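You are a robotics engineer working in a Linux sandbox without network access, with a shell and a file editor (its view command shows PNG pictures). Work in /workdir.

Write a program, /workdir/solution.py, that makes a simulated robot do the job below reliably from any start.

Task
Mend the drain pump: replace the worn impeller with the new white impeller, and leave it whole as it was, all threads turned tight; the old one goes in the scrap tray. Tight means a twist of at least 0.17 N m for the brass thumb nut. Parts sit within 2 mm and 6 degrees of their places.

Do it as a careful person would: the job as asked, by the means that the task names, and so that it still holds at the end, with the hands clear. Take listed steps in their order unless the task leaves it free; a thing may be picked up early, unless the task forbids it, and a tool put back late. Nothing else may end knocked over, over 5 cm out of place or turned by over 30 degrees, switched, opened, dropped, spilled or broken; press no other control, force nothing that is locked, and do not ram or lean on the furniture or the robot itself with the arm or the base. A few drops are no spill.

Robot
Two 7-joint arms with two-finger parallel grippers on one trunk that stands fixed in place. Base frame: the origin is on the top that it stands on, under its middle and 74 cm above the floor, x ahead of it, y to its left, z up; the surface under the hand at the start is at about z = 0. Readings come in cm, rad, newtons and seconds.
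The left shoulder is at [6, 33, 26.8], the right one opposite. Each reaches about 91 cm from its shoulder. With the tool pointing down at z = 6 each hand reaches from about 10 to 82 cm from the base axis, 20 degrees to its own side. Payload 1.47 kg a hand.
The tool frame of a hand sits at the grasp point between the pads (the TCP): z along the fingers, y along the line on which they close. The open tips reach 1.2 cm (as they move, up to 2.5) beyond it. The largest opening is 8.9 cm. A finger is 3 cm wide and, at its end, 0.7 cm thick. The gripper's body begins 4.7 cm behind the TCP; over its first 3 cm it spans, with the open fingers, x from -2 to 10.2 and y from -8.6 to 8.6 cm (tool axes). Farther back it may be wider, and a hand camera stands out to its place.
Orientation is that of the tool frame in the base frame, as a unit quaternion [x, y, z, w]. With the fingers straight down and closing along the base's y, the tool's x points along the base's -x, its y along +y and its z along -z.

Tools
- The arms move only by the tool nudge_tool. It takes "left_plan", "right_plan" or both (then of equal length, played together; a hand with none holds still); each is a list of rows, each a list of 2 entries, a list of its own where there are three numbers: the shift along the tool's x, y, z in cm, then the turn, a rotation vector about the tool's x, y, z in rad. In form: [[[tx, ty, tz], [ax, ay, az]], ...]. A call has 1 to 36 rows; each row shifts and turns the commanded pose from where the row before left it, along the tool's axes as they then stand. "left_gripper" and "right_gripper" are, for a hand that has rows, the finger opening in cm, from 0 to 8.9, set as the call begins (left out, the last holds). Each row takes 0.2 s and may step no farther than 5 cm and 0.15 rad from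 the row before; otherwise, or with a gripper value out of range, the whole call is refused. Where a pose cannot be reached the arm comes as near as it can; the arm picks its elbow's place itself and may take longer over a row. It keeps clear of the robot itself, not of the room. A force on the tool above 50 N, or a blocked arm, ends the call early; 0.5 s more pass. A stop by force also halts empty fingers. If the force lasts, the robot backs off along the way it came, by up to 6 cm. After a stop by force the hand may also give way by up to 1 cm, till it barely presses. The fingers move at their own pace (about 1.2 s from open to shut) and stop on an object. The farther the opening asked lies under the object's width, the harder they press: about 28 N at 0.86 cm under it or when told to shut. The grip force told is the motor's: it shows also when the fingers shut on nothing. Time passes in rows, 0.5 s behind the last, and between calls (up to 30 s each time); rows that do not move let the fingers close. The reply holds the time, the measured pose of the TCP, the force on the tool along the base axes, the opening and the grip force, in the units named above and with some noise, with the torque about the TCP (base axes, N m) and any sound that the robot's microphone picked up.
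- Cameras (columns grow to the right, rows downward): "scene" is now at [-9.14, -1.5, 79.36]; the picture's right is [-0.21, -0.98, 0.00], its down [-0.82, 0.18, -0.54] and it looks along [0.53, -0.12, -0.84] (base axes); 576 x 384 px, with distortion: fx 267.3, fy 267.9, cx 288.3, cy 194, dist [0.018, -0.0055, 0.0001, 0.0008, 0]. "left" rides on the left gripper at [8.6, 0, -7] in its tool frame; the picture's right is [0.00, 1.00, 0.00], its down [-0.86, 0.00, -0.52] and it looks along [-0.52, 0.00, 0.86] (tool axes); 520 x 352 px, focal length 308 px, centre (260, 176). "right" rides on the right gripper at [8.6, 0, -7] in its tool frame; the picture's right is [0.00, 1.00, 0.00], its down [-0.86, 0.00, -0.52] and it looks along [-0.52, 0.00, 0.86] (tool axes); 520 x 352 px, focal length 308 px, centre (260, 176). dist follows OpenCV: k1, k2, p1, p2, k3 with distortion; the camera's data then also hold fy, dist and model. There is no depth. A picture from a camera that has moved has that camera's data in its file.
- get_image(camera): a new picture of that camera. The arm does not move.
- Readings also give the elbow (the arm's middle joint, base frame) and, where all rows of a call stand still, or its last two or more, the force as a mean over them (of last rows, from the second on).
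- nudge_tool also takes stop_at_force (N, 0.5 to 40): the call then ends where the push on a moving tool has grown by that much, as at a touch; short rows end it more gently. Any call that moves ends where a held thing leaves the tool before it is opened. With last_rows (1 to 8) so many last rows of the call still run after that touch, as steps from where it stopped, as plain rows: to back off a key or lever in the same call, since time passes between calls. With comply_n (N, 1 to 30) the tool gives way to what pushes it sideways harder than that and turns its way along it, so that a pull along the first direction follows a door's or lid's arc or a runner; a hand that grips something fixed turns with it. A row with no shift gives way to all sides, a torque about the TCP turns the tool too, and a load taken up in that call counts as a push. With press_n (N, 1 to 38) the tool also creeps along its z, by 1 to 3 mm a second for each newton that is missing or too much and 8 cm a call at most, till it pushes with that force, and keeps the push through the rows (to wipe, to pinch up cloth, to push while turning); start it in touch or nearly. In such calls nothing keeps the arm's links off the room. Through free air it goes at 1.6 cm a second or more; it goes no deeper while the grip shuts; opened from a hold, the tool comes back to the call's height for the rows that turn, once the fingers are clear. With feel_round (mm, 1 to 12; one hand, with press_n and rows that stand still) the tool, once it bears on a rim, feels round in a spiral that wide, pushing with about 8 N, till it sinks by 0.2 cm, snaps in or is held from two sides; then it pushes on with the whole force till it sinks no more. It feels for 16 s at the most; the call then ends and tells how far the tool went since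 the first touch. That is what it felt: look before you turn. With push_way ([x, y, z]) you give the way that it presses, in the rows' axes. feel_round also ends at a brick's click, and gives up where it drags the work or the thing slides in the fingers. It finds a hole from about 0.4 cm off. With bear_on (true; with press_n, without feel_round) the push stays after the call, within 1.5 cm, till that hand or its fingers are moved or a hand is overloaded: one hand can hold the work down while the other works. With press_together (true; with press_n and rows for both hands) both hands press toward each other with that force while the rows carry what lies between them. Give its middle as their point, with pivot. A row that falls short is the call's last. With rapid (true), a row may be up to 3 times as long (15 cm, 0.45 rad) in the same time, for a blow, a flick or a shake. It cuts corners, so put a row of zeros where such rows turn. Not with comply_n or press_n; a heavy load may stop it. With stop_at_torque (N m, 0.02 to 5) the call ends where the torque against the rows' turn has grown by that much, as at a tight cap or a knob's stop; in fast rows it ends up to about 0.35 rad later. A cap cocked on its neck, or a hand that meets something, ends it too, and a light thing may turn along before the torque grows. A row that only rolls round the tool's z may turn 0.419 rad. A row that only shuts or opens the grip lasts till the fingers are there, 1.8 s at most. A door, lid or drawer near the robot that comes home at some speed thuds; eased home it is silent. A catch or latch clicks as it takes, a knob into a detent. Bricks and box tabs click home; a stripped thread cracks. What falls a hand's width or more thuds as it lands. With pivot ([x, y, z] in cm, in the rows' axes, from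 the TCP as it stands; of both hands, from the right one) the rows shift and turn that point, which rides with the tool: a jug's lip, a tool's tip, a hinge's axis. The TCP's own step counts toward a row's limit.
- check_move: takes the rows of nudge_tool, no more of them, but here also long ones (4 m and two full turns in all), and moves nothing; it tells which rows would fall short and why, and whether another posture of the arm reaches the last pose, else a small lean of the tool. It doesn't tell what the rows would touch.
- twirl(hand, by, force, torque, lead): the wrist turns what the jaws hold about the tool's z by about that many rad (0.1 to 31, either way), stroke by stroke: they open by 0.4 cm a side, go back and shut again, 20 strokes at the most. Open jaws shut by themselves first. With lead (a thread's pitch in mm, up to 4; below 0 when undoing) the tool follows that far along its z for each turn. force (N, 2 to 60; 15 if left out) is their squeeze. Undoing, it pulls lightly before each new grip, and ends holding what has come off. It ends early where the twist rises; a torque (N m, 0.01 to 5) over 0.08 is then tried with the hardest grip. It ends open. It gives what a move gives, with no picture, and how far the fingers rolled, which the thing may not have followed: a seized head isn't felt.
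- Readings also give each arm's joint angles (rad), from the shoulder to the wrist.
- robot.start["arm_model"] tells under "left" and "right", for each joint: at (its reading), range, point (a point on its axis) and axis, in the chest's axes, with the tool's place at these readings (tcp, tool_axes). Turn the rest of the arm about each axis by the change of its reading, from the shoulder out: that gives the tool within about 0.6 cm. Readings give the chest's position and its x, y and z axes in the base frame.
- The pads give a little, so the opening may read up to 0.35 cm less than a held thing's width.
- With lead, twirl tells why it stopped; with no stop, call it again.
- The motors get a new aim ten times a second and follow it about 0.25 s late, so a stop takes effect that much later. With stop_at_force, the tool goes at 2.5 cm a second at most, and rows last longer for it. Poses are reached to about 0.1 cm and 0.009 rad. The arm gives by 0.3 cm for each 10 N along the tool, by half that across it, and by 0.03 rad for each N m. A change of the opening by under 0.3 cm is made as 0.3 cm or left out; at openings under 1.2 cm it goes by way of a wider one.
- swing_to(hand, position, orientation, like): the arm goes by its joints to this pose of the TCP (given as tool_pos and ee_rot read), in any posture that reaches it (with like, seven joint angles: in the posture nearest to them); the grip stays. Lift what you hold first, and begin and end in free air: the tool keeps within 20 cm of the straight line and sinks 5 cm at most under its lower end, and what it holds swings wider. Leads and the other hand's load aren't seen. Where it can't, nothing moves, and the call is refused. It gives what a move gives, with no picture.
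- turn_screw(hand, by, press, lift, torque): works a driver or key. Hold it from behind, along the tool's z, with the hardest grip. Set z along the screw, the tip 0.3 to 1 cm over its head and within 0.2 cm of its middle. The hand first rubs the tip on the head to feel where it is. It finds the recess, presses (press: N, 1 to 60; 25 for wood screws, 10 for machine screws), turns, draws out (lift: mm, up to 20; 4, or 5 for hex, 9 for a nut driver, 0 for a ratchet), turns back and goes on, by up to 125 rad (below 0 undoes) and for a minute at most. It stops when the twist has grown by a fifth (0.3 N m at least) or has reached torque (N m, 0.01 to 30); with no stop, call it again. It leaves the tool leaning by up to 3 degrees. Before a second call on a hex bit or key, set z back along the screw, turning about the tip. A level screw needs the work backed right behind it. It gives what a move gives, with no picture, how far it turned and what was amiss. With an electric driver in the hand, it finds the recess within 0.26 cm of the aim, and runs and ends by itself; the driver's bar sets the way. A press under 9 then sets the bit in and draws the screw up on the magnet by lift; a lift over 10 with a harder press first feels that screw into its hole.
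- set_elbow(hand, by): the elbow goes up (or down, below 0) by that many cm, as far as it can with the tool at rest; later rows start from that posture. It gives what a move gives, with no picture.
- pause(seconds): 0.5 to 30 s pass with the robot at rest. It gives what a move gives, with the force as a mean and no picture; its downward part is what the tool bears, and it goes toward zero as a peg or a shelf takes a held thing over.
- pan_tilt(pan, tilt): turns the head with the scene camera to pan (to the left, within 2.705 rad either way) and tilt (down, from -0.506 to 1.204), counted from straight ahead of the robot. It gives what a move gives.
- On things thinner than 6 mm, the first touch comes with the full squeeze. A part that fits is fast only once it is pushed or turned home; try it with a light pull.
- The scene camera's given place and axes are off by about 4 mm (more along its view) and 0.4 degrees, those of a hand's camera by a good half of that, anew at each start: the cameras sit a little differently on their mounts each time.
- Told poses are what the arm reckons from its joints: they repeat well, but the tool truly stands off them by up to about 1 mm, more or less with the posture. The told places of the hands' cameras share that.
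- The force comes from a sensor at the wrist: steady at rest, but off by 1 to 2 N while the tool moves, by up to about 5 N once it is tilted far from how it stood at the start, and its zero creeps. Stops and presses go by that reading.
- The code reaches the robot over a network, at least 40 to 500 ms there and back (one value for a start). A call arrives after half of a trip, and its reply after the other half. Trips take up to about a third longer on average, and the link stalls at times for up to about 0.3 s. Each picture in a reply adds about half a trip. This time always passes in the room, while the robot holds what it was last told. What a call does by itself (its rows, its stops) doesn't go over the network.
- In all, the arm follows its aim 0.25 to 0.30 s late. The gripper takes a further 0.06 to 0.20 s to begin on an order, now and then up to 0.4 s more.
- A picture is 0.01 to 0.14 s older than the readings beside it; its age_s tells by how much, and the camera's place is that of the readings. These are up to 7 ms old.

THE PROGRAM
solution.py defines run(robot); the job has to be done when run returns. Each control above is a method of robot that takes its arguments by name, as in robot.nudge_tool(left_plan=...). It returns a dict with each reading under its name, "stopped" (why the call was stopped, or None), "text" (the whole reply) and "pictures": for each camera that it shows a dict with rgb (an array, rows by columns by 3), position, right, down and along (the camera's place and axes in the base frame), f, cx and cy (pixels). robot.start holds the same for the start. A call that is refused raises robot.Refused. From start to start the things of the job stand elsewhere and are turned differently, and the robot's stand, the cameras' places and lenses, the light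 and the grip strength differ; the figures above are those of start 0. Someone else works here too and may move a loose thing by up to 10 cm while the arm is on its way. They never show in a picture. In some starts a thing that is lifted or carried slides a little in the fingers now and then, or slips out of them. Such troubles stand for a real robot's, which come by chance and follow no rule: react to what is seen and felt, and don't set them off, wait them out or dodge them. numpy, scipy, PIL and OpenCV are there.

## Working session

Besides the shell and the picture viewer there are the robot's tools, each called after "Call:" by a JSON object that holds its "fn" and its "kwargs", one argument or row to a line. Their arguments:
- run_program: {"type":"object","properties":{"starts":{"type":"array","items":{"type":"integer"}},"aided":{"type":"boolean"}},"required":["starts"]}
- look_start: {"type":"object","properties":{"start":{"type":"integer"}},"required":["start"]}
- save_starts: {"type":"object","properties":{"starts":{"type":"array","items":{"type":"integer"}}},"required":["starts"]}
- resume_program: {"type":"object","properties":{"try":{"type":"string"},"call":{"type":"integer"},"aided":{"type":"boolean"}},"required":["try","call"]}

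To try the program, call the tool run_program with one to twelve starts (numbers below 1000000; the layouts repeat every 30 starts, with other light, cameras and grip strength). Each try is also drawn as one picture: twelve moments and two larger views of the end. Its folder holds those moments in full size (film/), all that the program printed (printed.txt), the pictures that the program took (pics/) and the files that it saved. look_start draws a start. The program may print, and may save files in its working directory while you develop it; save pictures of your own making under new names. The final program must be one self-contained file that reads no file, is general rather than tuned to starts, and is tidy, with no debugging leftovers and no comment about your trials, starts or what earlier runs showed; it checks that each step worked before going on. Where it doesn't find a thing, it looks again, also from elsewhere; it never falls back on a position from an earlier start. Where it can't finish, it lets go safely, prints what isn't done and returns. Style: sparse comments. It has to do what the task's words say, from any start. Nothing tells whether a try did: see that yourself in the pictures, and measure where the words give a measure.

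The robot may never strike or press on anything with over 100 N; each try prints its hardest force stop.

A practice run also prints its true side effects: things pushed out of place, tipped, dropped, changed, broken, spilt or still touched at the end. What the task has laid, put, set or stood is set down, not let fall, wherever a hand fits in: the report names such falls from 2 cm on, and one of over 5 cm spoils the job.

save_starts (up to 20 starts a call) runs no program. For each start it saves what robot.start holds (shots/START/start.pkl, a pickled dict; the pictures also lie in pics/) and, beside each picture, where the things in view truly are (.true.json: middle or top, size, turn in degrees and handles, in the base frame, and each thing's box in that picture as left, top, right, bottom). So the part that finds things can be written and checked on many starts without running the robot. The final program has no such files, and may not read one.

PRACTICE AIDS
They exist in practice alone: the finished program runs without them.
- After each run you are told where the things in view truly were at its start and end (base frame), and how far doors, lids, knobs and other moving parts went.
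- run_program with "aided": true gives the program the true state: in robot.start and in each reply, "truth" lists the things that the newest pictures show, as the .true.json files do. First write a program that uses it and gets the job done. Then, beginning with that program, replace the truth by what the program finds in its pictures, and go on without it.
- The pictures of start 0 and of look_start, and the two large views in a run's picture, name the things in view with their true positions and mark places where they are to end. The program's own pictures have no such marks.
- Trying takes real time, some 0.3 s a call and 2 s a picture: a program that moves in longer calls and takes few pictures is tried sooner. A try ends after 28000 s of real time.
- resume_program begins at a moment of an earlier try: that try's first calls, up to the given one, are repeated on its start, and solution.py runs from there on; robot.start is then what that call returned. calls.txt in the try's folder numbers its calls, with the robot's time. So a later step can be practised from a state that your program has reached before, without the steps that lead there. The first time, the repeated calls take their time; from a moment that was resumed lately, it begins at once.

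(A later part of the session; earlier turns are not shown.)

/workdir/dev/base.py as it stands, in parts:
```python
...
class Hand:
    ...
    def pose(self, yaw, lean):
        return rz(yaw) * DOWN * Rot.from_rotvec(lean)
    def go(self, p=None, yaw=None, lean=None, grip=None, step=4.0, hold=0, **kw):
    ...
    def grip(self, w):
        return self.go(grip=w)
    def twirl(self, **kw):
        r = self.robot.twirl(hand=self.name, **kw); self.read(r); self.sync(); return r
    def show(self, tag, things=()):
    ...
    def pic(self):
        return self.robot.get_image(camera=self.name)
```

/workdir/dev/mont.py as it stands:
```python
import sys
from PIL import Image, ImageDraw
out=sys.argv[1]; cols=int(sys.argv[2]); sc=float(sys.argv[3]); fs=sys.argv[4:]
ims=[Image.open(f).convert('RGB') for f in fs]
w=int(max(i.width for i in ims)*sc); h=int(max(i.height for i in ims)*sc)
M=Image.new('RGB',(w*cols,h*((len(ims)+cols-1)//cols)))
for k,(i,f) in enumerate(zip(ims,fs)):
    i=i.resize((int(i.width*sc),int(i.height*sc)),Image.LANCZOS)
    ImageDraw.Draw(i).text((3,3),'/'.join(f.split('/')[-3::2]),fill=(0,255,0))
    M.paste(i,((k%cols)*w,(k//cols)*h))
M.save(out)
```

```bash
cd /workdir; cat runs/008_start1/printed.txt | cut -c1-170
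```

```text
R t 3.1 p [31.9, -37.74, 37.93] yaw -1.571 lean [0.003 0.   ] F [0.1, 0.1, 0.0] T [-0.01, 0.02, 0.0] w 8.88 0.0 j7 -1.396
a cmd [36.8  0.  25. ] 0.0 err [-0.06  0.    0.02] yaw -0.002 [-0.002  0.   ] [0.693, -0.075, 0.126, 2.059, 0.009, 1.157, -2.33]
still cmd [36.8  0.  25. ] 0.0 err [-0.07  0.02  0.  ] yaw 0.000 [0. 0.] [0.693, -0.077, 0.124, 2.063, 0.01, 1.155, -2.33]
still cmd [36.8  0.  25. ] 0.0 err [-0.06  0.01  0.  ] yaw 0.000 [0. 0.] [0.693, -0.077, 0.124, 2.063, 0.01, 1.155, -2.33]
[0, 0, -3] cmd [36.8  0.  22. ] 0.0 err [ 0.04 -0.    0.03] yaw -0.000 [0. 0.] [0.689, -0.051, 0.127, 2.121, 0.007, 1.07, -2.328]
[0, 0, -1] cmd [36.8  0.  21. ] 0.0 err [ 0.01 -0.01 -0.02] yaw 0.000 [0. 0.] [0.689, -0.04, 0.129, 2.142, 0.005, 1.04, -2.327]
[0, 0, -1] cmd [36.8  0.  20. ] 0.0 err [ 0.01  0.03 -0.03] yaw 0.000 [0. 0.] [0.689, -0.03, 0.129, 2.159, 0.003, 1.012, -2.327]
[0, 0, 1] cmd [36.8  0.  21. ] 0.0 err [0.02 0.06 0.05] yaw -0.000 [ 0.002 -0.002] [0.688, -0.044, 0.129, 2.143, 0.007, 1.04, -2.328]
[0, 0, -1] cmd [36.8  0.  20. ] 0.0 err [0.04 0.03 0.  ] yaw 0.000 [0. 0.] [0.688, -0.03, 0.131, 2.157, 0.003, 1.014, -2.327]
[0.04 0.   0.  ] cmd [36.84  0.   20.  ] 0.0 err [-0.01  0.02  0.02] yaw 0.000 [0. 0.] [0.688, -0.03, 0.131, 2.159, 0.005, 1.012, -2.327]
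[0.04 0.   0.  ] cmd [36.88  0.   20.  ] 0.0 err [-0.05  0.01  0.02] yaw 0.000 [0. 0.] [0.688, -0.03, 0.131, 2.159, 0.005, 1.012, -2.327]
[0.04 0.   0.  ] cmd [36.92  0.   20.  ] 0.0 err [0.02 0.01 0.  ] yaw 0.000 [0. 0.] [0.686, -0.028, 0.131, 2.155, 0.003, 1.012, -2.327]
[0.04 0.   0.  ] cmd [36.96  0.   20.  ] 0.0 err [-0.03  0.01  0.  ] yaw 0.000 [0. 0.] [0.686, -0.028, 0.131, 2.155, 0.003, 1.012, -2.327]
[-0.04  0.    0.  ] cmd [36.92  0.   20.  ] 0.0 err [0.01 0.01 0.  ] yaw 0.000 [0. 0.] [0.686, -0.028, 0.131, 2.155, 0.003, 1.012, -2.327]
[-0.04  0.    0.  ] cmd [36.88  0.   20.  ] 0.0 err [0.05 0.01 0.  ] yaw 0.000 [0. 0.] [0.686, -0.028, 0.131, 2.155, 0.003, 1.012, -2.327]
[-0.04  0.    0.  ] cmd [36.84  0.   20.  ] 0.0 err [-0.01  0.01  0.01] yaw 0.000 [0. 0.] [0.688, -0.03, 0.131, 2.159, 0.005, 1.012, -2.327]
[-0.04  0.    0.  ] cmd [36.8  0.  20. ] 0.0 err [0.04 0.01 0.01] yaw 0.000 [0. 0.] [0.688, -0.03, 0.131, 2.159, 0.003, 1.012, -2.327]
[-0.04  0.    0.  ] cmd [36.76  0.   20.  ] 0.0 err [-0.02  0.05  0.  ] yaw 0.000 [0. 0.] [0.688, -0.033, 0.131, 2.162, 0.005, 1.012, -2.325]
[-0.04  0.    0.  ] cmd [36.72  0.   20.  ] 0.0 err [0.01 0.05 0.  ] yaw 0.000 [0. 0.] [0.688, -0.033, 0.131, 2.161, 0.005, 1.012, -2.325]
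[0.04 0.   0.  ] cmd [36.76  0.   20.  ] 0.0 err [-0.03  0.05  0.  ] yaw 0.000 [0. 0.] [0.688, -0.033, 0.131, 2.161, 0.005, 1.012, -2.325]
[0.04 0.   0.  ] cmd [36.8  0.  20. ] 0.0 err [0.03 0.03 0.  ] yaw 0.000 [0. 0.] [0.688, -0.03, 0.131, 2.159, 0.003, 1.012, -2.327]
[0.   0.04 0.  ] cmd [36.8   0.04 20.  ] 0.0 err [ 0.02 -0.02  0.01] yaw 0.000 [0. 0.] [0.688, -0.03, 0.131, 2.159, 0.003, 1.012, -2.327]
[0.   0.04 0.  ] cmd [36.8   0.08 20.  ] 0.0 err [ 0.06  0.03 -0.02] yaw -0.000 [0. 0.] [0.686, -0.031, 0.129, 2.161, 0.005, 1.012, -2.328]
[0.   0.04 0.  ] cmd [36.8   0.12 20.  ] 0.0 err [ 0.03 -0.03 -0.03] yaw 0.000 [0. 0.] [0.686, -0.031, 0.131, 2.161, 0.005, 1.012, -2.328]
[0.   0.04 0.  ] cmd [36.8   0.16 20.  ] 0.0 err [0.05 0.06 0.  ] yaw -0.000 [0. 0.] [0.686, -0.033, 0.129, 2.164, 0.005, 1.011, -2.33]
[ 0.   -0.04  0.  ] cmd [36.8   0.12 20.  ] 0.0 err [ 0.02  0.08 -0.01] yaw -0.000 [0. 0.] [0.686, -0.033, 0.129, 2.164, 0.005, 1.011, -2.328]
[ 0.   -0.04  0.  ] cmd [36.8   0.08 20.  ] 0.0 err [ 0.   -0.02 -0.02] yaw 0.000 [0. 0.] [0.686, -0.031, 0.131, 2.161, 0.005, 1.011, -2.327]
[ 0.   -0.04  0.  ] cmd [36.8   0.04 20.  ] 0.0 err [ 0.01  0.03 -0.02] yaw 0.000 [0. 0.] [0.686, -0.031, 0.131, 2.161, 0.005, 1.011, -2.327]
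[ 0.   -0.04  0.  ] cmd [36.8 -0.  20. ] 0.0 err [ 0.   -0.02 -0.05] yaw -0.000 [0. 0.] [0.688, -0.03, 0.133, 2.159, 0.003, 1.011, -2.325]
[ 0.   -0.04  0.  ] cmd [36.8  -0.04 20.  ] 0.0 err [ 0.    0.03 -0.05] yaw -0.000 [0. 0.] [0.688, -0.03, 0.133, 2.159, 0.003, 1.011, -2.325]
[ 0.   -0.04  0.  ] cmd [36.8  -0.08 20.  ] 0.0 err [ 0.    0.07 -0.05] yaw -0.000 [0. 0.] [0.688, -0.03, 0.133, 2.159, 0.003, 1.011, -2.325]
[0.   0.04 0.  ] cmd [36.8  -0.04 20.  ] 0.0 err [ 0.    0.03 -0.05] yaw -0.000 [0. 0.] [0.688, -0.03, 0.133, 2.159, 0.003, 1.011, -2.325]
[0.   0.04 0.  ] cmd [36.8 -0.  20. ] 0.0 err [ 0.   -0.01 -0.05] yaw -0.000 [0. 0.] [0.688, -0.03, 0.133, 2.159, 0.003, 1.011, -2.325]
[0.   0.   0.04] cmd [36.8  -0.   20.04] 0.0 err [-0.02 -0.01  0.02] yaw -0.000 [0. 0.] [0.688, -0.031, 0.133, 2.157, 0.005, 1.014, -2.325]
[0.   0.   0.04] cmd [36.8  -0.   20.08] 0.0 err [-0.01 -0.01 -0.04] yaw -0.000 [0. 0.] [0.688, -0.03, 0.133, 2.157, 0.005, 1.014, -2.325]
[0.   0.   0.04] cmd [36.8  -0.   20.12] 0.0 err [-0.01 -0.01 -0.07] yaw -0.000 [0. 0.] [0.688, -0.031, 0.133, 2.157, 0.005, 1.014, -2.325]
[0.   0.   0.04] cmd [36.8  -0.   20.16] 0.0 err [-0.02  0.01  0.01] yaw -0.000 [0. 0.] [0.688, -0.031, 0.133, 2.155, 0.005, 1.018, -2.325]
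[ 0.    0.   -0.04] cmd [36.8  -0.   20.12] 0.0 err [-0.02  0.01  0.04] yaw -0.000 [0. 0.] [0.688, -0.031, 0.133, 2.155, 0.005, 1.016, -2.325]
[ 0.    0.   -0.04] cmd [36.8  -0.   20.08] 0.0 err [ 0.01 -0.01 -0.08] yaw -0.000 [0. 0.] [0.688, -0.03, 0.133, 2.157, 0.005, 1.014, -2.325]
[ 0.    0.   -0.04] cmd [36.8  -0.   20.04] 0.0 err [ 0.01 -0.02 -0.02] yaw -0.000 [0. 0.] [0.688, -0.031, 0.133, 2.157, 0.005, 1.014, -2.325]
[ 0.    0.   -0.04] cmd [36.8 -0.  20. ] 0.0 err [ 0.01 -0.01 -0.03] yaw -0.000 [0. 0.] [0.688, -0.03, 0.133, 2.159, 0.005, 1.011, -2.325]
[ 0.    0.   -0.04] cmd [36.8  -0.   19.96] 0.0 err [ 0.01 -0.01 -0.01] yaw -0.000 [0. 0.] [0.688, -0.03, 0.133, 2.159, 0.003, 1.011, -2.325]
[ 0.    0.   -0.04] cmd [36.8  -0.   19.92] 0.0 err [ 0.01 -0.01  0.03] yaw -0.000 [0. 0.] [0.688, -0.03, 0.133, 2.159, 0.003, 1.011, -2.325]
[0.   0.   0.04] cmd [36.8  -0.   19.96] 0.0 err [ 0.01 -0.01 -0.01] yaw -0.000 [0. 0.] [0.688, -0.03, 0.133, 2.159, 0.003, 1.011, -2.325]
[0.   0.   0.04] cmd [36.8 -0.  20. ] 0.0 err [ 0.01 -0.01 -0.05] yaw -0.000 [0. 0.] [0.688, -0.03, 0.133, 2.159, 0.003, 1.011, -2.325]
yaw cmd [36.8 -0.  20. ] 0.5 err [0.01 0.02 0.03] yaw -0.001 [0. 0.] [0.674, -0.03, 0.145, 2.157, 0.005, 1.014, -1.826]
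yaw cmd [36.8 -0.  20. ] 1.0 err [-0.01  0.01  0.01] yaw 0.002 [-0.003  0.001] [0.661, -0.03, 0.157, 2.157, 0.005, 1.014, -1.323]
yaw cmd [36.8 -0.  20. ] 1.57 err [ 0.03  0.04 -0.02] yaw -0.002 [-0.001 -0.001] [0.648, -0.03, 0.169, 2.157, 0.007, 1.014, -0.757]
yaw cmd [36.8 -0.  20. ] 3.14 err [ 0.    0.03 -0.07] yaw 0.006 [-0.002 -0.002] [0.609, -0.03, 0.206, 2.161, 0.01, 1.011, 0.813]
yaw cmd [36.8 -0.  20. ] 4.7 err [ 0.01  0.04 -0.03] yaw 0.001 [-0.003 -0.003] [0.572, -0.033, 0.246, 2.164, 0.009, 1.007, 2.37]
yaw cmd [36.8 -0.  20. ] 3.14 err [-0.02  0.05  0.  ] yaw -0.000 [-0.002 -0.004] [0.581, -0.031, 0.234, 2.159, 0.012, 1.014, 0.806]
yaw cmd [36.8 -0.  20. ] 1.57 err [-0.03  0.03 -0.03] yaw -0.005 [-0.001 -0.004] [0.592, -0.028, 0.225, 2.157, 0.005, 1.016, -0.761]
yaw cmd [36.8 -0.  20. ] 0 err [-0.03 -0.02  0.01] yaw -0.004 [-0.    -0.004] [0.604, -0.033, 0.216, 2.161, 0.005, 1.009, -2.328]
far cmd [30. 20. 10.] 0 err [ 0.01  0.05 -0.09] yaw -0.002 [ 0.004 -0.006] [0.564, -0.48, -0.079, 2.901, -0.056, 0.714, -2.609]
far cmd [36.8  0.  25. ] 0 err [-0.03 -0.06 -0.07] yaw 0.000 [-0.002 -0.004] [0.709, -0.073, 0.112, 2.061, 0.005, 1.154, -2.325]
far cmd [ 45. -10.  25.] 0 err [ 0.01 -0.07 -0.11] yaw -0.002 [-0.002 -0.002] [0.73, 0.372, 0.133, 1.499, -0.054, 1.274, -2.274]
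far cmd [36.8  0.  25. ] 0 err [-0.04  0.02 -0.04] yaw -0.002 [ 0.004 -0.002] [0.677, -0.079, 0.138, 2.066, 0.012, 1.148, -2.334]
far cmd [36.8  0.  20. ] 0 err [-0.03 -0.   -0.08] yaw -0.002 [0.    0.002] [0.675, -0.03, 0.143, 2.161, 0.007, 1.011, -2.328]
slow cmd [36.8  0.  20. ] 0 err [ 0.02 -0.06  0.  ] yaw -0.002 [0.    0.002] [0.67, -0.028, 0.148, 2.155, 0.007, 1.012, -2.328]
lean 0.004 cmd [36.8  0.  20. ] 0 err [ 0.03 -0.07  0.05] yaw -0.002 [-0.002 -0.   ] [0.67, -0.028, 0.148, 2.155, 0.007, 1.012, -2.328]
lean 0.008 cmd [36.8  0.  20. ] 0 err [ 0.04 -0.06  0.04] yaw -0.002 [0.002 0.002] [0.668, -0.033, 0.147, 2.162, 0.016, 1.005, -2.337]
lean 0.012 cmd [36.8  0.  20. ] 0 err [ 0.03 -0.06  0.04] yaw -0.002 [-0.002  0.002] [0.668, -0.033, 0.147, 2.162, 0.016, 1.005, -2.337]
lean 0.016 cmd [36.8  0.  20. ] 0 err [ 0.05 -0.05  0.05] yaw -0.002 [0.004 0.004] [0.667, -0.037, 0.145, 2.168, 0.024, 1.0, -2.344]
lean 0.008 cmd [36.8  0.  20. ] 0 err [ 0.02 -0.06  0.02] yaw -0.002 [0.002 0.002] [0.668, -0.033, 0.147, 2.162, 0.016, 1.005, -2.337]
lean 0.000 cmd [36.8  0.  20. ] 0 err [ 0.03 -0.07  0.03] yaw -0.002 [ 0.002 -0.   ] [0.67, -0.028, 0.15, 2.155, 0.005, 1.012, -2.328]
lean -0.008 cmd [36.8  0.  20. ] 0 err [ 0.02 -0.09  0.03] yaw -0.002 [ 0.002 -0.002] [0.67, -0.024, 0.152, 2.15, -0.003, 1.019, -2.32]
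```

```bash
cd /workdir; cat >> dev/base.py <<'EOF'
    def level(self):
        self.go(lean=[0, 0, 0])
    def put(self, xy, z, yaw, opening, things=()):
        self.go([*xy, self.cp[2]], yaw=yaw, lean=[0, 0, 0])
        self.go([*xy, z + 0.8])
        r = self.go([*xy, z - 0.6], step=0.15, stop_at_force=3); self.show('set', things)
        assert r['stopped']
        self.grip(opening); self.go(self.cp + [0, 0, 5], step=1.5); self.show('up', things)
    def view(self, target, dist, yaw, el):
        lean = [0, -(np.radians(el) - np.arccos(0.5167)), 0]
        R = self.pose(yaw, lean)
        along = R.apply([-0.5167, 0, 0.8562])
        p = np.array(target) - dist * along - R.apply([8.6, 0, -7])
        self.go(p, yaw, lean)
        return self.pic()
EOF
cat dev/base.py > solution.py; cat >> solution.py <<'EOF'

def run(robot):
    st = robot.start
    L = Hand(robot, 'left', st); R = Hand(robot, 'right', st)
    R.go(R.p + [0, -15, 0])
    c = np.array([36.8, -5, 0])
    for sgn, park in ((1, [34, 10]), (-1, [34, 16])):
        n = c + [0, 5.4 * sgn, 0]
        L.go([*L.cp[:2], 24]); L.go(n + [0, 0, 22], yaw=0, grip=3.6)
        L.go(n + [0, 0, 15.65], step=2); L.show('at')
        for k in range(5):
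            r = L.twirl(by=-31, force=20, lead=-1.0)
            L.show('twirl', things=['nut'])
            if r['left_grasp_force'] > 3: break
        L.go(L.cp + [0, 0, 5], step=1); L.show('lift', things=['nut'])
        L.put(park, 2.8, 0, 3.6, ['nut'])
    L.go([*L.cp[:2], 24]); L.go(c + [0, 0, 24], grip=4.6); L.pic()
    L.go(c + [0, 0, 15.7], step=2); L.grip(0); L.show('lid'); L.pic()
    L.go(c + [0, 0, 20], step=0.3, stop_at_force=20); L.show('lid up', ['lid', 'hous']); L.pic()
    L.put([42, 16], 4.3, 0, 4.6, ['lid']); L.pic()
    L.go([*L.cp[:2], 24]); L.go(c + [0, 0, 22], grip=5.6); L.pic()
    L.go(c + [0, 0, 12.8], step=1, stop_at_force=8); L.show('housing'); L.grip(0); L.show('housing'); L.pic()
    L.go(c + [0, 0, 22], step=0.3, stop_at_force=35); L.show('housing up', ['lid', 'hous', 'worn']); L.pic()
    L.put([20, -2], 6.0, 0, 5.6, ['hous']); L.pic()
    L.go([*L.cp[:2], 24])
    for el in (90, 60, 35):
        L.view(c + [0, 0, 10], 22, 0, el)
    L.go(c + [0, 0, 22], 0, [0, 0, 0]); L.show('end', ['worn'])
EOF
```

```text
(no output)
```

Call:
{"fn": "run_program", "kwargs": {
  "starts": [1],
  "aided": true
}}

```text
start 1: the program ran to its end; ended at 563 s after 64 calls; force stops 0; side effects: none; picture: runs/009_start1/film.png
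truly, at the start (base frame, cm): white impeller middle [23.6, 12.8, 1.2], turned 99.0 degrees; pump housing middle [35.3, -5.0, 9.4], turned -90.0 degrees; inlet lid middle [36.8, -5.0, 13.6], turned -90.0 degrees; brass thumb nut middle [36.8, 0.4, 13.5], turned -90.0 degrees; brass thumb nut middle [36.8, -10.4, 13.5], turned -90.0 degrees; scrap tray inside top [35.7, -38.3, 0.3], turned -57.0 degrees; scrap tray middle [35.7, -38.3, 1.4], turned -57.0 degrees; leaflet middle [66.6, 6.5, 13.3], turned -89.0 degrees
truly, at the end (base frame, cm): white impeller middle [23.6, 12.8, 1.2], turned 99.0 degrees; pump housing middle [18.6, -2.0, 2.6], turned -90.0 degrees; inlet lid middle [41.9, 15.9, 2.2], turned -94.0 degrees; brass thumb nut middle [34.0, 10.0, 0.8], turned -126.0 degrees; brass thumb nut middle [33.9, 16.0, 0.8], turned -134.0 degrees; worn impeller middle [36.8, -5.0, 8.0], turned -90.0 degrees; scrap tray inside top [35.7, -38.3, 0.3], turned -57.0 degrees; leaflet middle [66.6, 6.5, 13.3], turned -89.0 degrees; scrap tray middle [35.7, -38.3, 1.4], turned -57.0 degrees
0.8] [2.5, 2.5, 1.5] yaw -134.0 tilt 0 [0.0, 1.5]
lid t 509.1 p [36.86, -5.0, 15.72] yaw 0.002 lean [ 0.002 -0.006] F [-0.1, -0.6, -0.2] T [0.1, -0.01, 0.02] w 3.0 27.5 j7 -2.267
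lid up t 513.4 p [36.83, -5.0, 20.04] yaw 0.002 lean [ 0.002 -0.006] F [-0.2, -0.5, -0.5] T [0.07, -0.04, 0.02] w 3.0 28.1 j7 -2.258
       pump housing [35.3, -5.0, 9.4] [13.0, 8.8, 5.2] yaw -90.0 tilt 0 [6.8, 12.0]
       inlet lid [36.8, -5.0, 17.9] [13.0, 4.8, 4.4] yaw -90.0 tilt 0 [15.7, 20.1]
set t 520.3 p [41.94, 15.95, 4.31] yaw 0.002 lean [0.002 0.004] F [-0.4, -0.2, -0.1] T [0.05, -0.06, 0.03] w 3.0 27.9 j7 -2.786
   > stopped in row 9 (left hand): the force on the tool changed by as much as was asked; the commanded pose now lies on the row's line, as far along as the tool got
       inlet lid [41.9, 15.9, 2.2] [13.0, 4.8, 4.4] yaw -94.0 tilt 0 [0.0, 4.4]
up t 523.3 p [41.9, 15.94, 9.29] yaw 0.002 lean [0.002 0.002] F [0.0, -0.6, -0.3] T [0.09, 0.0, 0.01] w 4.6 0.1 j7 -2.697
       inlet lid [41.9, 15.9, 2.2] [13.0, 4.8, 4.4] yaw -94.0 tilt 0 [0.0, 4.4]
housing t 534.0 p [36.78, -5.01, 12.8] yaw 0.002 lean [0.002 0.002] F [-0.3, -0.7, -0.7] T [0.09, -0.04, 0.03] w 5.6 0.1 j7 -2.272
housing t 536.1 p [36.75, -4.99, 12.79] yaw 0.000 lean [0.002 0.004] F [0.1, -0.5, -0.1] T [0.07, 0.0, 0.03] w 4.4 27.1 j7 -2.272
housing up t 543.5 p [36.76, -4.99, 22.1] yaw 0.000 lean [0.002 0.002] F [-0.3, -0.5, -1.1] T [0.07, -0.05, 0.03] w 4.4 27.1 j7 -2.258
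       pump housing [35.3, -5.0, 18.7] [13.0, 8.8, 5.2] yaw -90.0 tilt 0 [16.1, 21.3]
       inlet lid [41.9, 15.9, 2.2] [13.0, 4.8, 4.4] yaw -94.0 tilt 0 [0.0, 4.4]
       worn impeller [36.8, -5.0, 8.0] [4.2, 4.2, 2.3] yaw -90.0 tilt 0 [6.8, 9.1]
set t 550.1 p [19.99, -2.01, 5.99] yaw 0.000 lean [ 0.    -0.004] F [0.0, -0.3, -0.1] T [0.04, -0.01, 0.04] w 4.4 27.7 j7 -1.946
   > stopped in row 9 (left hand): the force on the tool changed by as much as was asked; the commanded pose now lies on the row's line, as far along as the tool got
       pump housing [18.6, -2.0, 2.6] [13.0, 8.8, 5.2] yaw -90.0 tilt 0 [0.0, 5.2]
up t 553.2 p [19.96, -1.99, 11.09] yaw -0.002 lean [ 0.002 -0.004] F [0.1, -0.5, -0.3] T [0.07, 0.01, 0.02] w 5.6 0.0 j7 -1.953
       pump housing [18.6, -2.0, 2.6] [13.0, 8.8, 5.2] yaw -90.0 tilt 0 [0.0, 5.2]
end t 563.0 p [36.82, -4.97, 21.94] yaw -0.000 lean [-0.002  0.006] F [0.1, -0.3, 0.2] T [0.03, 0.02, 0.03] w 5.6 0.1 j7 -2.257
       worn impeller [36.8, -5.0, 8.0] [4.2, 4.2, 2.3] yaw -90.0 tilt 0 [6.8, 9.1]
```

```bash
cd /workdir; head -40 runs/009_start1/printed.txt | grep -v "36.8, -10.4, 13.5" | cut -c1-170; python3 dev/mont.py v/a.png 4 1.0 $(ls runs/009_start1/pics/*left.png | tail -11)
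```

```text
at t 6.3 p [36.85, 0.43, 15.63] yaw 0.004 lean [-0.002  0.002] F [0.0, 0.0, 0.0] T [0.0, 0.01, 0.0] w 3.6 0.1 j7 -2.323
twirl t 68.3 p [36.84, 0.41, 15.8] yaw 4.897 lean [0.003 0.003] F [-0.3, 0.1, -0.3] T [-0.03, -0.04, -0.01] w 3.8 0.1 j7 2.573
   > fingers rolled: -14.329
   > strokes: 6
       brass thumb nut [36.8, 0.4, 13.8] [2.5, 2.5, 1.5] yaw 12.0 tilt 0 [13.0, 14.5]
twirl t 143.0 p [36.81, 0.36, 16.09] yaw 4.887 lean [-0.002 -0.012] F [-0.2, -0.1, -0.3] T [0.01, -0.03, 0.0] w 3.8 0.1 j7 2.555
   > fingers rolled: -15.708
   > strokes: 6
       brass thumb nut [36.8, 0.4, 14.0] [2.5, 2.5, 1.5] yaw -169.0 tilt 0 [13.3, 14.8]
twirl t 214.7 p [36.81, 0.45, 16.23] yaw 3.116 lean [-0.02   0.012] F [-0.1, 0.0, -0.2] T [0.0, -0.01, 0.01] w 3.8 0.1 j7 0.778
   > fingers rolled: -10.821
   > strokes: 6
       brass thumb nut [36.8, 0.4, 14.1] [2.5, 2.5, 1.5] yaw 53.0 tilt 0 [13.4, 14.9]
twirl t 223.2 p [36.77, 0.47, 16.75] yaw 5.036 lean [-0.008 -0.021] F [-0.2, -0.3, -0.8] T [0.05, -0.03, 0.01] w 2.48 27.5 j7 2.698
   > fingers rolled: -1.92
   > strokes: 2
   > stopped: it has come off its thread and is still held
       brass thumb nut [36.8, 0.4, 14.7] [2.5, 2.5, 1.5] yaw 163.0 tilt 2 [13.9, 15.5]
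lift t 225.1 p [36.77, 0.47, 21.78] yaw 5.036 lean [-0.008 -0.021] F [0.1, -0.2, -0.8] T [0.03, 0.01, 0.01] w 2.48 27.9 j7 2.677
       brass thumb nut [36.8, 0.4, 19.7] [2.5, 2.5, 1.5] yaw 163.0 tilt 2 [18.9, 20.5]
set t 238.6 p [34.02, 10.02, 2.85] yaw -0.004 lean [ 0.002 -0.002] F [-0.1, -0.2, -0.2] T [0.06, -0.01, 0.02] w 2.48 27.7 j7 -2.471
   > stopped in row 8 (left hand): the force on the tool changed by as much as was asked; the commanded pose now lies on the row's line, as far along as the tool got
       brass thumb nut [34.0, 10.0, 0.8] [2.5, 2.5, 1.5] yaw -126.0 tilt 1 [0.0, 1.5]
up t 241.6 p [34.08, 10.03, 7.85] yaw -0.004 lean [ 0.002 -0.004] F [-0.3, -0.2, -0.1] T [0.03, -0.03, 0.01] w 3.6 0.1 j7 -2.447
       brass thumb nut [34.0, 10.0, 0.8] [2.5, 2.5, 1.5] yaw -126.0 tilt 0 [0.0, 1.5]
at t 247.2 p [36.84, -10.44, 15.63] yaw -0.004 lean [ 0.002 -0.002] F [-0.2, -0.4, -0.1] T [0.05, -0.02, 0.01] w 3.6 0.0 j7 -2.171
twirl t 316.8 p [36.81, -10.34, 15.84] yaw 5.061 lean [0.007 0.007] F [-0.6, 0.1, -0.4] T [-0.02, -0.07, 0.01] w 3.8 0.1 j7 2.854
   > fingers rolled: -17.628
   > strokes: 6
       brass thumb nut [34.0, 10.0, 0.8] [2.5, 2.5, 1.5] yaw -126.0 tilt 0 [0.0, 1.5]
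       brass thumb nut [36.8, -10.4, 13.8] [2.5, 2.5, 1.5] yaw -160.0 tilt 0 [13.1, 14.6]
twirl t 392.7 p [36.84, -10.47, 16.05] yaw 4.894 lean [ 0.002 -0.01 ] F [-0.1, 0.0, -0.5] T [0.0, -0.01, 0.02] w 3.8 0.1 j7 2.716
   > fingers rolled: -15.533
```

View /workdir/v/a.png

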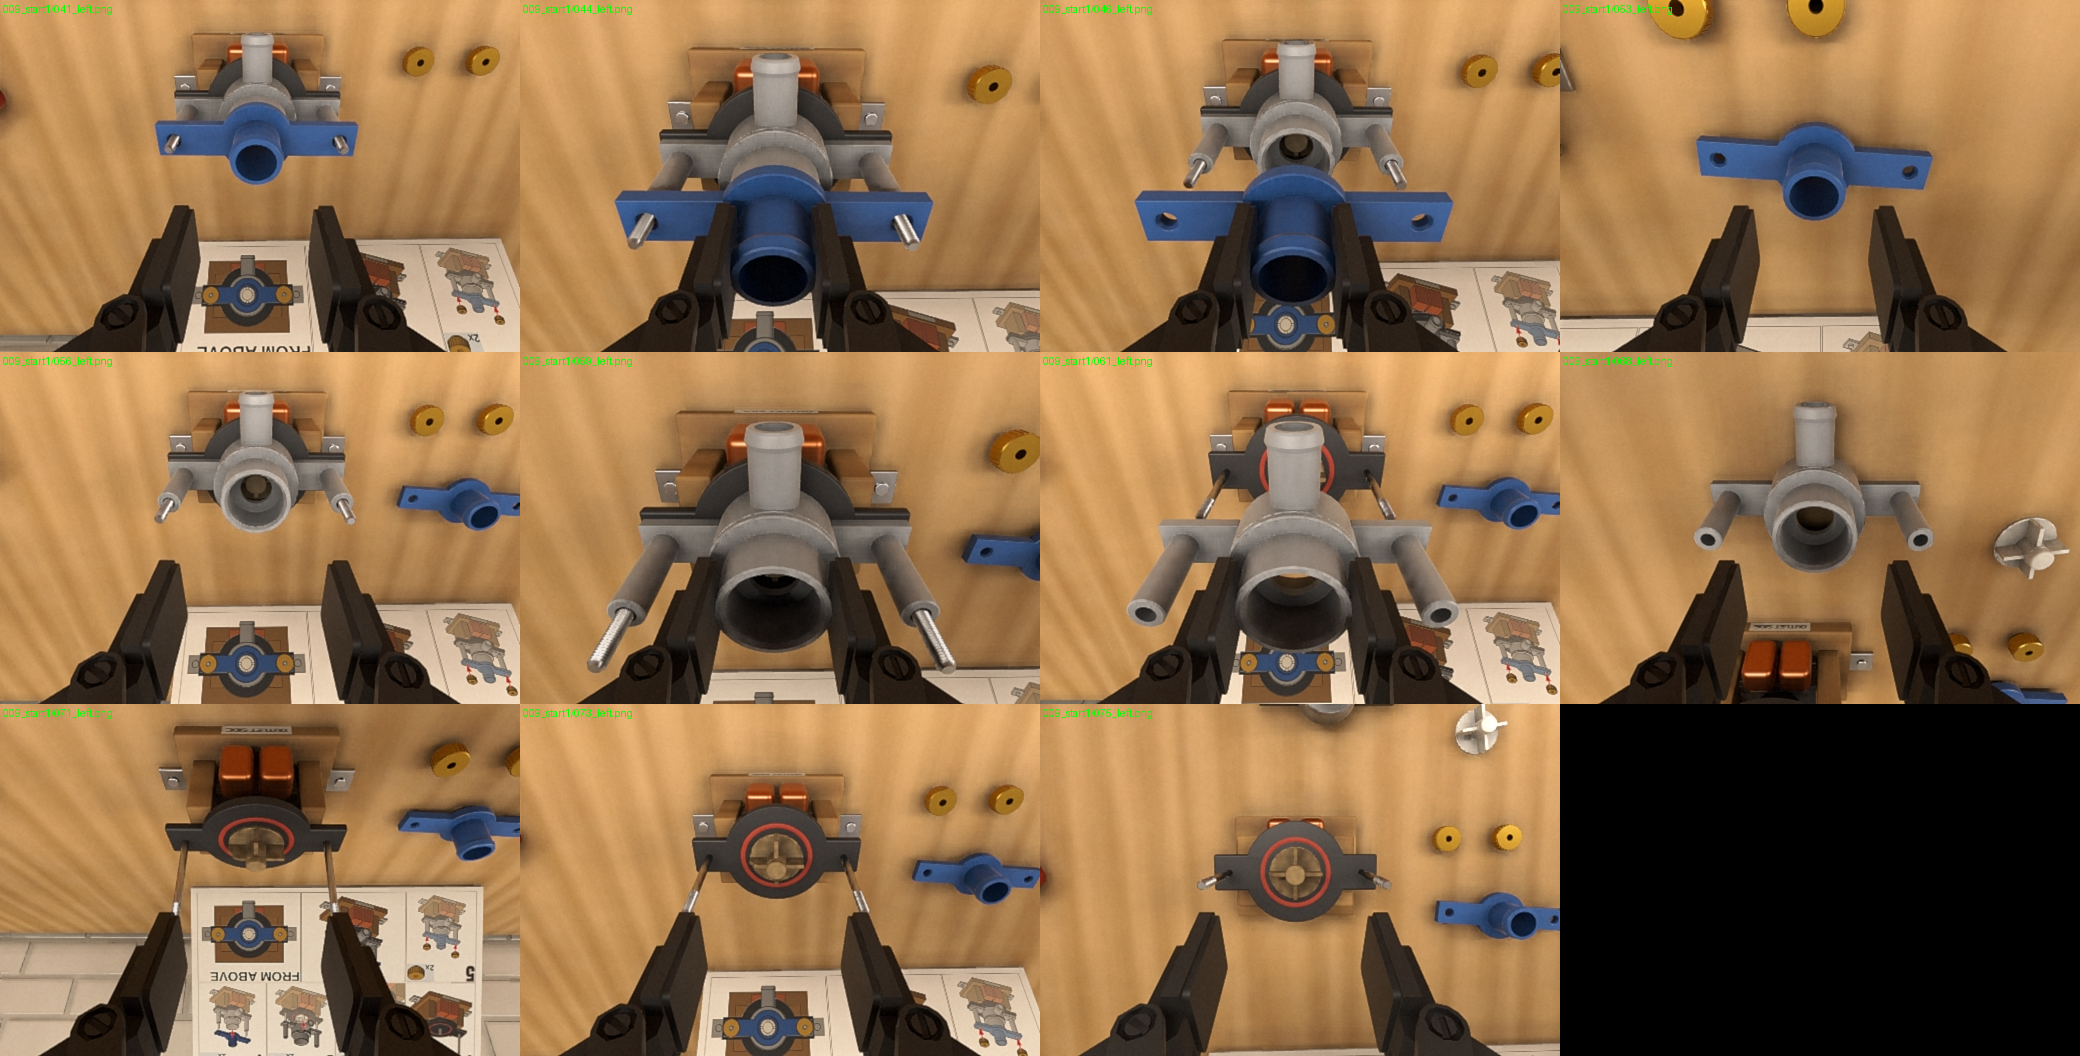

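```bash
cd /workdir; sed -i 's/lean = \[0, -(np.radians(el) - np.arccos(0.5167)), 0\]/lean = [0, (np.radians(el) - np.arccos(0.5167)), 0]/' dev/base.py; cat dev/base.py > solution.py; cat >> solution.py <<'EOF'

def run(robot):
    st = robot.pause(seconds=0.5)
    L = Hand(robot, 'left', st); R = Hand(robot, 'right', st)
    c = np.array([36.8, -5, 0])
    L.view(c + [0, 0, 8], 19, 0, 90)
    L.view(c + [0, 0, 8], 24, 0, 30)
    L.go([36, 20, 25], 0, [0, 0, 0])
    R.go(c + [0, 0, 25], -np.pi / 2, [0, 0, 0], grip=2.8)
    R.go(c + [0, 0, 14]); R.pic()
    R.go(c + [0, 0, 10], step=0.2, stop_at_force=3); R.show('touch vanes')
    R.go(R.cp + [0, 0, 0.05]); R.grip(0); R.show('grip'); R.pic()
    for k in range(6):
        R.go(R.cp + [0, 0, 0.3], hold=2); R.show('pull', ['worn'])
    R.go(c + [0, 0, 20]); R.pic()
    R.go([35.7, -38.3, 20]); R.put([35.7, -38.3], 4.5, -np.pi / 2, 3, ['worn']); R.pic()
    R.go([35.7, -38.3, 25])
    L.go(c + [0, 0, 25])
    for yaw, el, d in ((0, 90, 15), (0, 60, 17), (0, 35, 22), (np.pi / 2, 60, 17), (np.pi, 60, 17)):
        L.view(c + [0, 0, 8 if el < 90 else 11], d, yaw, el)
    L.go(c + [0, 0, 22], 0, [0, 0, 0])
EOF
```

```text
(no output)
```

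Call:
{"fn": "resume_program", "kwargs": {
  "try": "009_start1",
  "call": 64,
  "aided": true
}}

```text
start 1: the program crashed; ended at 604 s after 25 calls; force stops 0; side effects: none; picture: runs/010_start1/film.png
truly, at the start (base frame, cm): white impeller middle [23.6, 12.8, 1.2], turned 99.0 degrees; pump housing middle [35.3, -5.0, 9.4], turned -90.0 degrees; inlet lid middle [36.8, -5.0, 13.6], turned -90.0 degrees; brass thumb nut middle [36.8, 0.4, 13.5], turned -90.0 degrees; brass thumb nut middle [36.8, -10.4, 13.5], turned -90.0 degrees; scrap tray inside top [35.7, -38.3, 0.3], turned -57.0 degrees; scrap tray middle [35.7, -38.3, 1.4], turned -57.0 degrees; leaflet middle [66.6, 6.5, 13.3], turned -89.0 degrees
truly, at the end (base frame, cm): white impeller middle [23.6, 12.8, 1.2], turned 99.0 degrees; pump housing middle [18.6, -2.0, 2.6], turned -90.0 degrees; inlet lid middle [41.9, 15.9, 2.2], turned -94.0 degrees; brass thumb nut middle [34.0, 10.0, 0.8], turned -126.0 degrees; brass thumb nut middle [33.9, 16.0, 0.8], turned -134.0 degrees; worn impeller middle [36.8, -5.0, 8.1], turned -92.0 degrees; scrap tray inside top [35.7, -38.3, 0.3], turned -57.0 degrees; scrap tray middle [35.7, -38.3, 1.4], turned -57.0 degrees; leaflet middle [66.6, 6.5, 13.3], turned -89.0 degrees
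 [-0.08, -0.07, -0.01] w 2.81 0.0 j7 -0.838
   > stopped in row 18 (right hand): the force on the tool changed by as much as was asked; the commanded pose now lies on the row's line, as far along as the tool got
grip t 583.7 p [36.79, -5.0, 10.92] yaw -1.571 lean [0.    0.003] F [0.6, 0.5, 0.5] T [-0.06, -0.11, 0.0] w 1.48 28.2 j7 -0.836
pull t 585.6 p [36.79, -5.0, 10.93] yaw -1.571 lean [0.001 0.001] F [2.9, 3.1, -6.4] T [-0.01, -0.19, 0.0] w 1.48 28.1 j7 -0.838
       worn impeller [36.8, -5.0, 8.0] [4.2, 4.2, 2.3] yaw -90.0 tilt 0 [6.8, 9.1]
pull t 587.0 p [36.75, -5.01, 10.97] yaw -1.571 lean [0.001 0.001] F [5.4, 5.2, -12.6] T [0.08, -0.24, -0.01] w 1.48 27.6 j7 -0.838
       worn impeller [36.8, -5.0, 8.0] [4.2, 4.2, 2.3] yaw -90.0 tilt 0 [6.8, 9.2]
pull t 588.5 p [36.73, -5.05, 11.24] yaw -1.568 lean [0.003 0.   ] F [5.3, 5.1, -12.7] T [0.03, -0.26, 0.0] w 1.44 27.5 j7 -0.836
       worn impeller [36.8, -5.0, 8.1] [4.2, 4.2, 2.3] yaw -91.0 tilt 4 [6.8, 9.5]
pull t 589.9 p [36.71, -5.08, 11.43] yaw -1.571 lean [0.003 0.   ] F [5.8, 4.1, -15.0] T [0.04, -0.24, -0.01] w 1.4 28.2 j7 -0.834
       worn impeller [36.8, -5.0, 8.1] [4.2, 4.2, 2.3] yaw -91.0 tilt 4 [6.8, 9.5]
pull t 591.1 p [36.68, -4.98, 12.42] yaw -1.568 lean [0.001 0.001] F [-0.4, 0.4, 0.3] T [-0.05, -0.08, 0.0] w 0.0 22.2 j7 -0.834
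   > stopped in row 3 (right hand): the held thing left the tool; the commanded pose is now the measured one
       worn impeller [36.8, -5.0, 8.1] [4.2, 4.2, 2.3] yaw -92.0 tilt 4 [6.8, 9.5]
pull t 592.5 p [36.69, -4.99, 12.71] yaw -1.571 lean [0.001 0.001] F [-0.5, 0.3, 0.0] T [-0.04, -0.09, -0.01] w 0.0 22.6 j7 -0.833
       worn impeller [36.8, -5.0, 8.1] [4.2, 4.2, 2.3] yaw -92.0 tilt 4 [6.8, 9.5]
set t 603.9 p [35.7, -38.31, 3.94] yaw -1.571 lean [0.001 0.001] F [-0.5, 0.2, 0.1] T [-0.03, -0.08, 0.0] w 0.0 22.2 j7 -1.553
       worn impeller [36.8, -5.0, 8.1] [4.2, 4.2, 2.3] yaw -92.0 tilt 4 [6.8, 9.5]
Traceback (most recent call last):
  File "solution.py", line 106, in run
    R.go([35.7, -38.3, 20]); R.put([35.7, -38.3], 4.5, -np.pi / 2, 3, ['worn']); R.pic()
                             ~~~~~^^^^^^^^^^^^^^^^^^^^^^^^^^^^^^^^^^^^^^^^^^^^^
  File "solution.py", line 82, in put
    assert r['stopped']
           ~^^^^^^^^^^^
AssertionError
```

```bash
cd /workdir; head -3 runs/010_start1/printed.txt | cut -c1-170; python3 dev/mont.py v/a.png 3 1.3 $(ls runs/010_start1/pics/*left.png | tail -2) $(ls runs/010_start1/pics/*right.png | tail -3)
```

```text
touch vanes t 581.0 p [36.77, -5.01, 10.91] yaw -1.571 lean [0.001 0.001] F [-0.6, 0.3, 0.9] T [-0.08, -0.07, -0.01] w 2.81 0.0 j7 -0.838
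   > stopped in row 18 (right hand): the force on the tool changed by as much as was asked; the commanded pose now lies on the row's line, as far along as the tool got
grip t 583.7 p [36.79, -5.0, 10.92] yaw -1.571 lean [0.    0.003] F [0.6, 0.5, 0.5] T [-0.06, -0.11, 0.0] w 1.48 28.2 j7 -0.836
```

View /workdir/v/a.png

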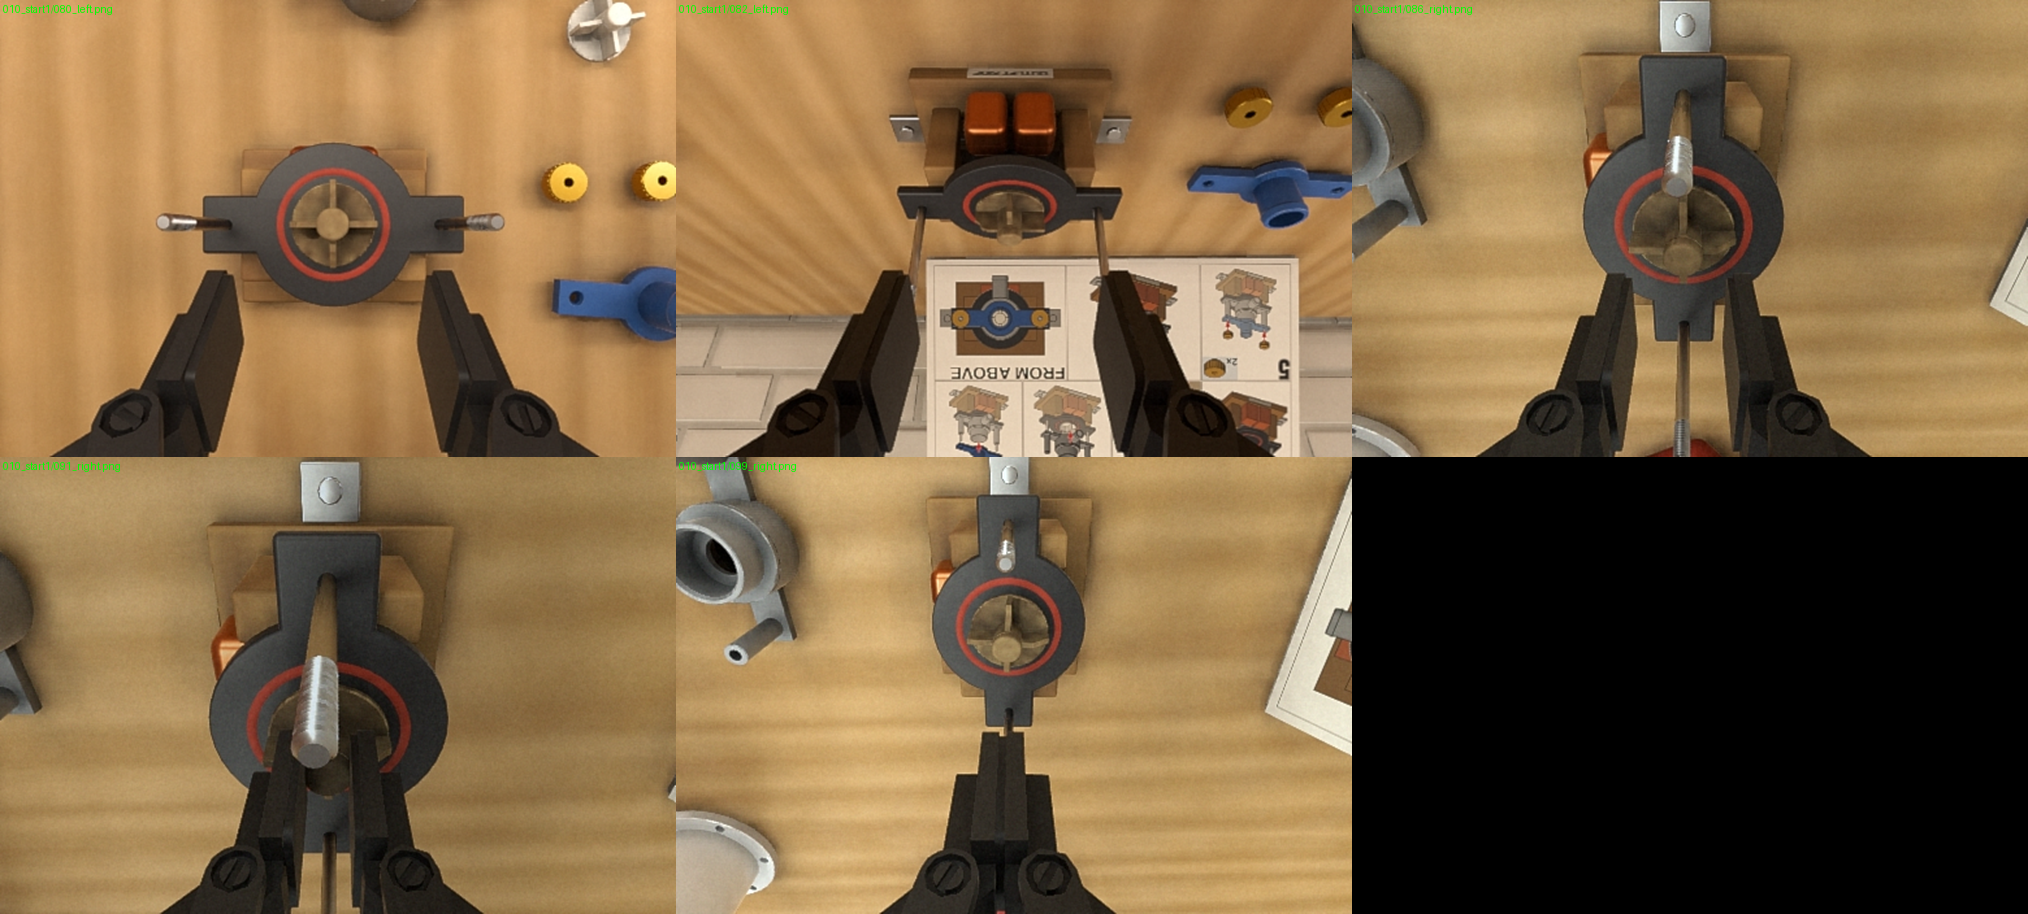

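```bash
cd /workdir; tail -26 runs/010_start1/calls.txt | tr '\n' ';'; cat dev/base.py > solution.py; cat >> solution.py <<'EOF'

def run(robot):
    st = robot.pause(seconds=0.5)
    L = Hand(robot, 'left', st); R = Hand(robot, 'right', st)
    c = np.array([36.8, -5, 0])
    R.go(c + [0, 0, 14], -np.pi / 2, [0, 0, 0], grip=5.4, hold=5)
    R.go(c + [0, 0, 8.5], step=0.2, stop_at_force=3); R.show('touch')
    R.go(R.cp + [0, 0, 0.35]); R.grip(0); R.show('grip'); R.pic()
    for k in range(8):
        R.go(R.cp + [0, 0, 0.25], hold=2); R.show('pull', ['worn'])
    R.go(c + [0, 0, 20]); R.pic()
EOF
```

```text
64 563.0 s nudge_tool;65 564.2 s pause;66 566.0 s nudge_tool;67 566.2 s get_image;68 568.9 s nudge_tool;69 569.1 s get_image;70 571.6 s nudge_tool;71 574.8 s nudge_tool;72 576.3 s nudge_tool;73 576.5 s get_image;74 581.0 s nudge_tool;75 582.0 s nudge_tool;76 583.7 s nudge_tool;77 584.0 s get_image;78 585.6 s nudge_tool;79 587.0 s nudge_tool;80 588.5 s nudge_tool;81 589.9 s nudge_tool;82 591.1 s nudge_tool;83 592.5 s nudge_tool;84 593.8 s nudge_tool;85 594.0 s get_image;86 597.6 s nudge_tool;87 599.4 s nudge_tool;88 601.0 s nudge_tool;89 603.9 s nudge_tool;
```

Call:
{"fn": "resume_program", "kwargs": {
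  "try": "010_start1",
  "call": 73,
  "aided": true
}}

```text
start 1: the program ran to its end; ended at 603 s after 16 calls; force stops 0; side effects: dp worn is still touched; picture: runs/011_start1/film.png
truly, at the start (base frame, cm): white impeller middle [23.6, 12.8, 1.2], turned 99.0 degrees; pump housing middle [35.3, -5.0, 9.4], turned -90.0 degrees; inlet lid middle [36.8, -5.0, 13.6], turned -90.0 degrees; brass thumb nut middle [36.8, 0.4, 13.5], turned -90.0 degrees; brass thumb nut middle [36.8, -10.4, 13.5], turned -90.0 degrees; scrap tray inside top [35.7, -38.3, 0.3], turned -57.0 degrees; scrap tray middle [35.7, -38.3, 1.4], turned -57.0 degrees; leaflet middle [66.6, 6.5, 13.3], turned -89.0 degrees
truly, at the end (base frame, cm): white impeller middle [23.6, 12.8, 1.2], turned 99.0 degrees; pump housing middle [18.6, -2.0, 2.6], turned -90.0 degrees; inlet lid middle [41.9, 15.9, 2.2], turned -94.0 degrees; brass thumb nut middle [34.0, 10.0, 0.8], turned -126.0 degrees; brass thumb nut middle [33.9, 16.0, 0.8], turned -134.0 degrees; worn impeller middle [36.7, -5.0, 18.5], turned -90.0 degrees; scrap tray inside top [35.7, -38.3, 0.3], turned -57.0 degrees; leaflet middle [66.6, 6.5, 13.3], turned -89.0 degrees; scrap tray middle [35.7, -38.3, 1.4], turned -57.0 degrees
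touch t 586.3 p [36.85, -4.98, 9.04] yaw -1.571 lean [0.001 0.001] F [-0.6, 0.5, 0.6] T [-0.05, -0.09, 0.01] w 5.4 0.1 j7 -0.841
   > stopped in row 27 (right hand): the force on the tool changed by as much as was asked; the commanded pose now lies on the row's line, as far along as the tool got
grip t 589.5 p [36.81, -5.02, 9.35] yaw -1.571 lean [0.001 0.001] F [-0.4, 0.4, 0.2] T [-0.07, -0.06, 0.0] w 4.2 27.7 j7 -0.843
pull t 591.4 p [36.81, -5.02, 9.35] yaw -1.571 lean [0.001 0.001] F [1.0, 1.9, -5.7] T [-0.06, -0.09, 0.0] w 4.2 27.1 j7 -0.843
       worn impeller [36.8, -5.0, 8.0] [4.2, 4.2, 2.3] yaw -90.0 tilt 0 [6.8, 9.1]
pull t 592.8 p [36.79, -5.04, 9.39] yaw -1.571 lean [0.004 0.001] F [2.4, 3.2, -11.4] T [-0.03, -0.14, 0.0] w 4.2 26.3 j7 -0.841
       worn impeller [36.8, -5.0, 8.0] [4.2, 4.2, 2.3] yaw -90.0 tilt 0 [6.8, 9.1]
pull t 594.2 p [36.76, -5.07, 9.52] yaw -1.571 lean [0.001 0.001] F [3.6, 4.5, -14.5] T [0.02, -0.19, 0.0] w 4.2 27.3 j7 -0.841
       worn impeller [36.8, -5.0, 8.1] [4.2, 4.2, 2.3] yaw -90.0 tilt 0 [7.0, 9.3]
pull t 595.6 p [36.77, -5.06, 9.74] yaw -1.571 lean [0.001 0.001] F [4.1, 4.8, -14.6] T [0.03, -0.16, 0.0] w 4.2 26.8 j7 -0.841
       worn impeller [36.8, -5.0, 8.3] [4.2, 4.2, 2.3] yaw -90.0 tilt 0 [7.2, 9.5]
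pull t 597.1 p [36.76, -5.06, 10.54] yaw -1.571 lean [0.001 0.001] F [-0.2, 0.6, -3.2] T [-0.04, -0.07, 0.0] w 4.2 27.2 j7 -0.84
       worn impeller [36.8, -5.0, 9.1] [4.2, 4.2, 2.3] yaw -90.0 tilt 0 [8.0, 10.3]
pull t 598.6 p [36.82, -4.98, 10.88] yaw -1.571 lean [0.001 0.001] F [-0.5, 0.3, 0.0] T [-0.05, -0.09, 0.0] w 4.2 26.9 j7 -0.84
       worn impeller [36.8, -5.0, 9.5] [4.2, 4.2, 2.3] yaw -90.0 tilt 0 [8.3, 10.6]
pull t 600.0 p [36.8, -5.01, 11.15] yaw -1.571 lean [0.001 0.001] F [-0.3, 0.3, -0.1] T [-0.04, -0.06, 0.0] w 4.2 27.6 j7 -0.84
       worn impeller [36.8, -5.0, 9.7] [4.2, 4.2, 2.3] yaw -90.0 tilt 0 [8.6, 10.9]
pull t 601.5 p [36.8, -5.03, 11.35] yaw -1.571 lean [0.001 0.001] F [-0.5, 0.2, 0.0] T [-0.02, -0.08, -0.01] w 4.2 27.1 j7 -0.838
       worn impeller [36.8, -5.0, 9.9] [4.2, 4.2, 2.3] yaw -90.0 tilt 0 [8.8, 11.1]
```

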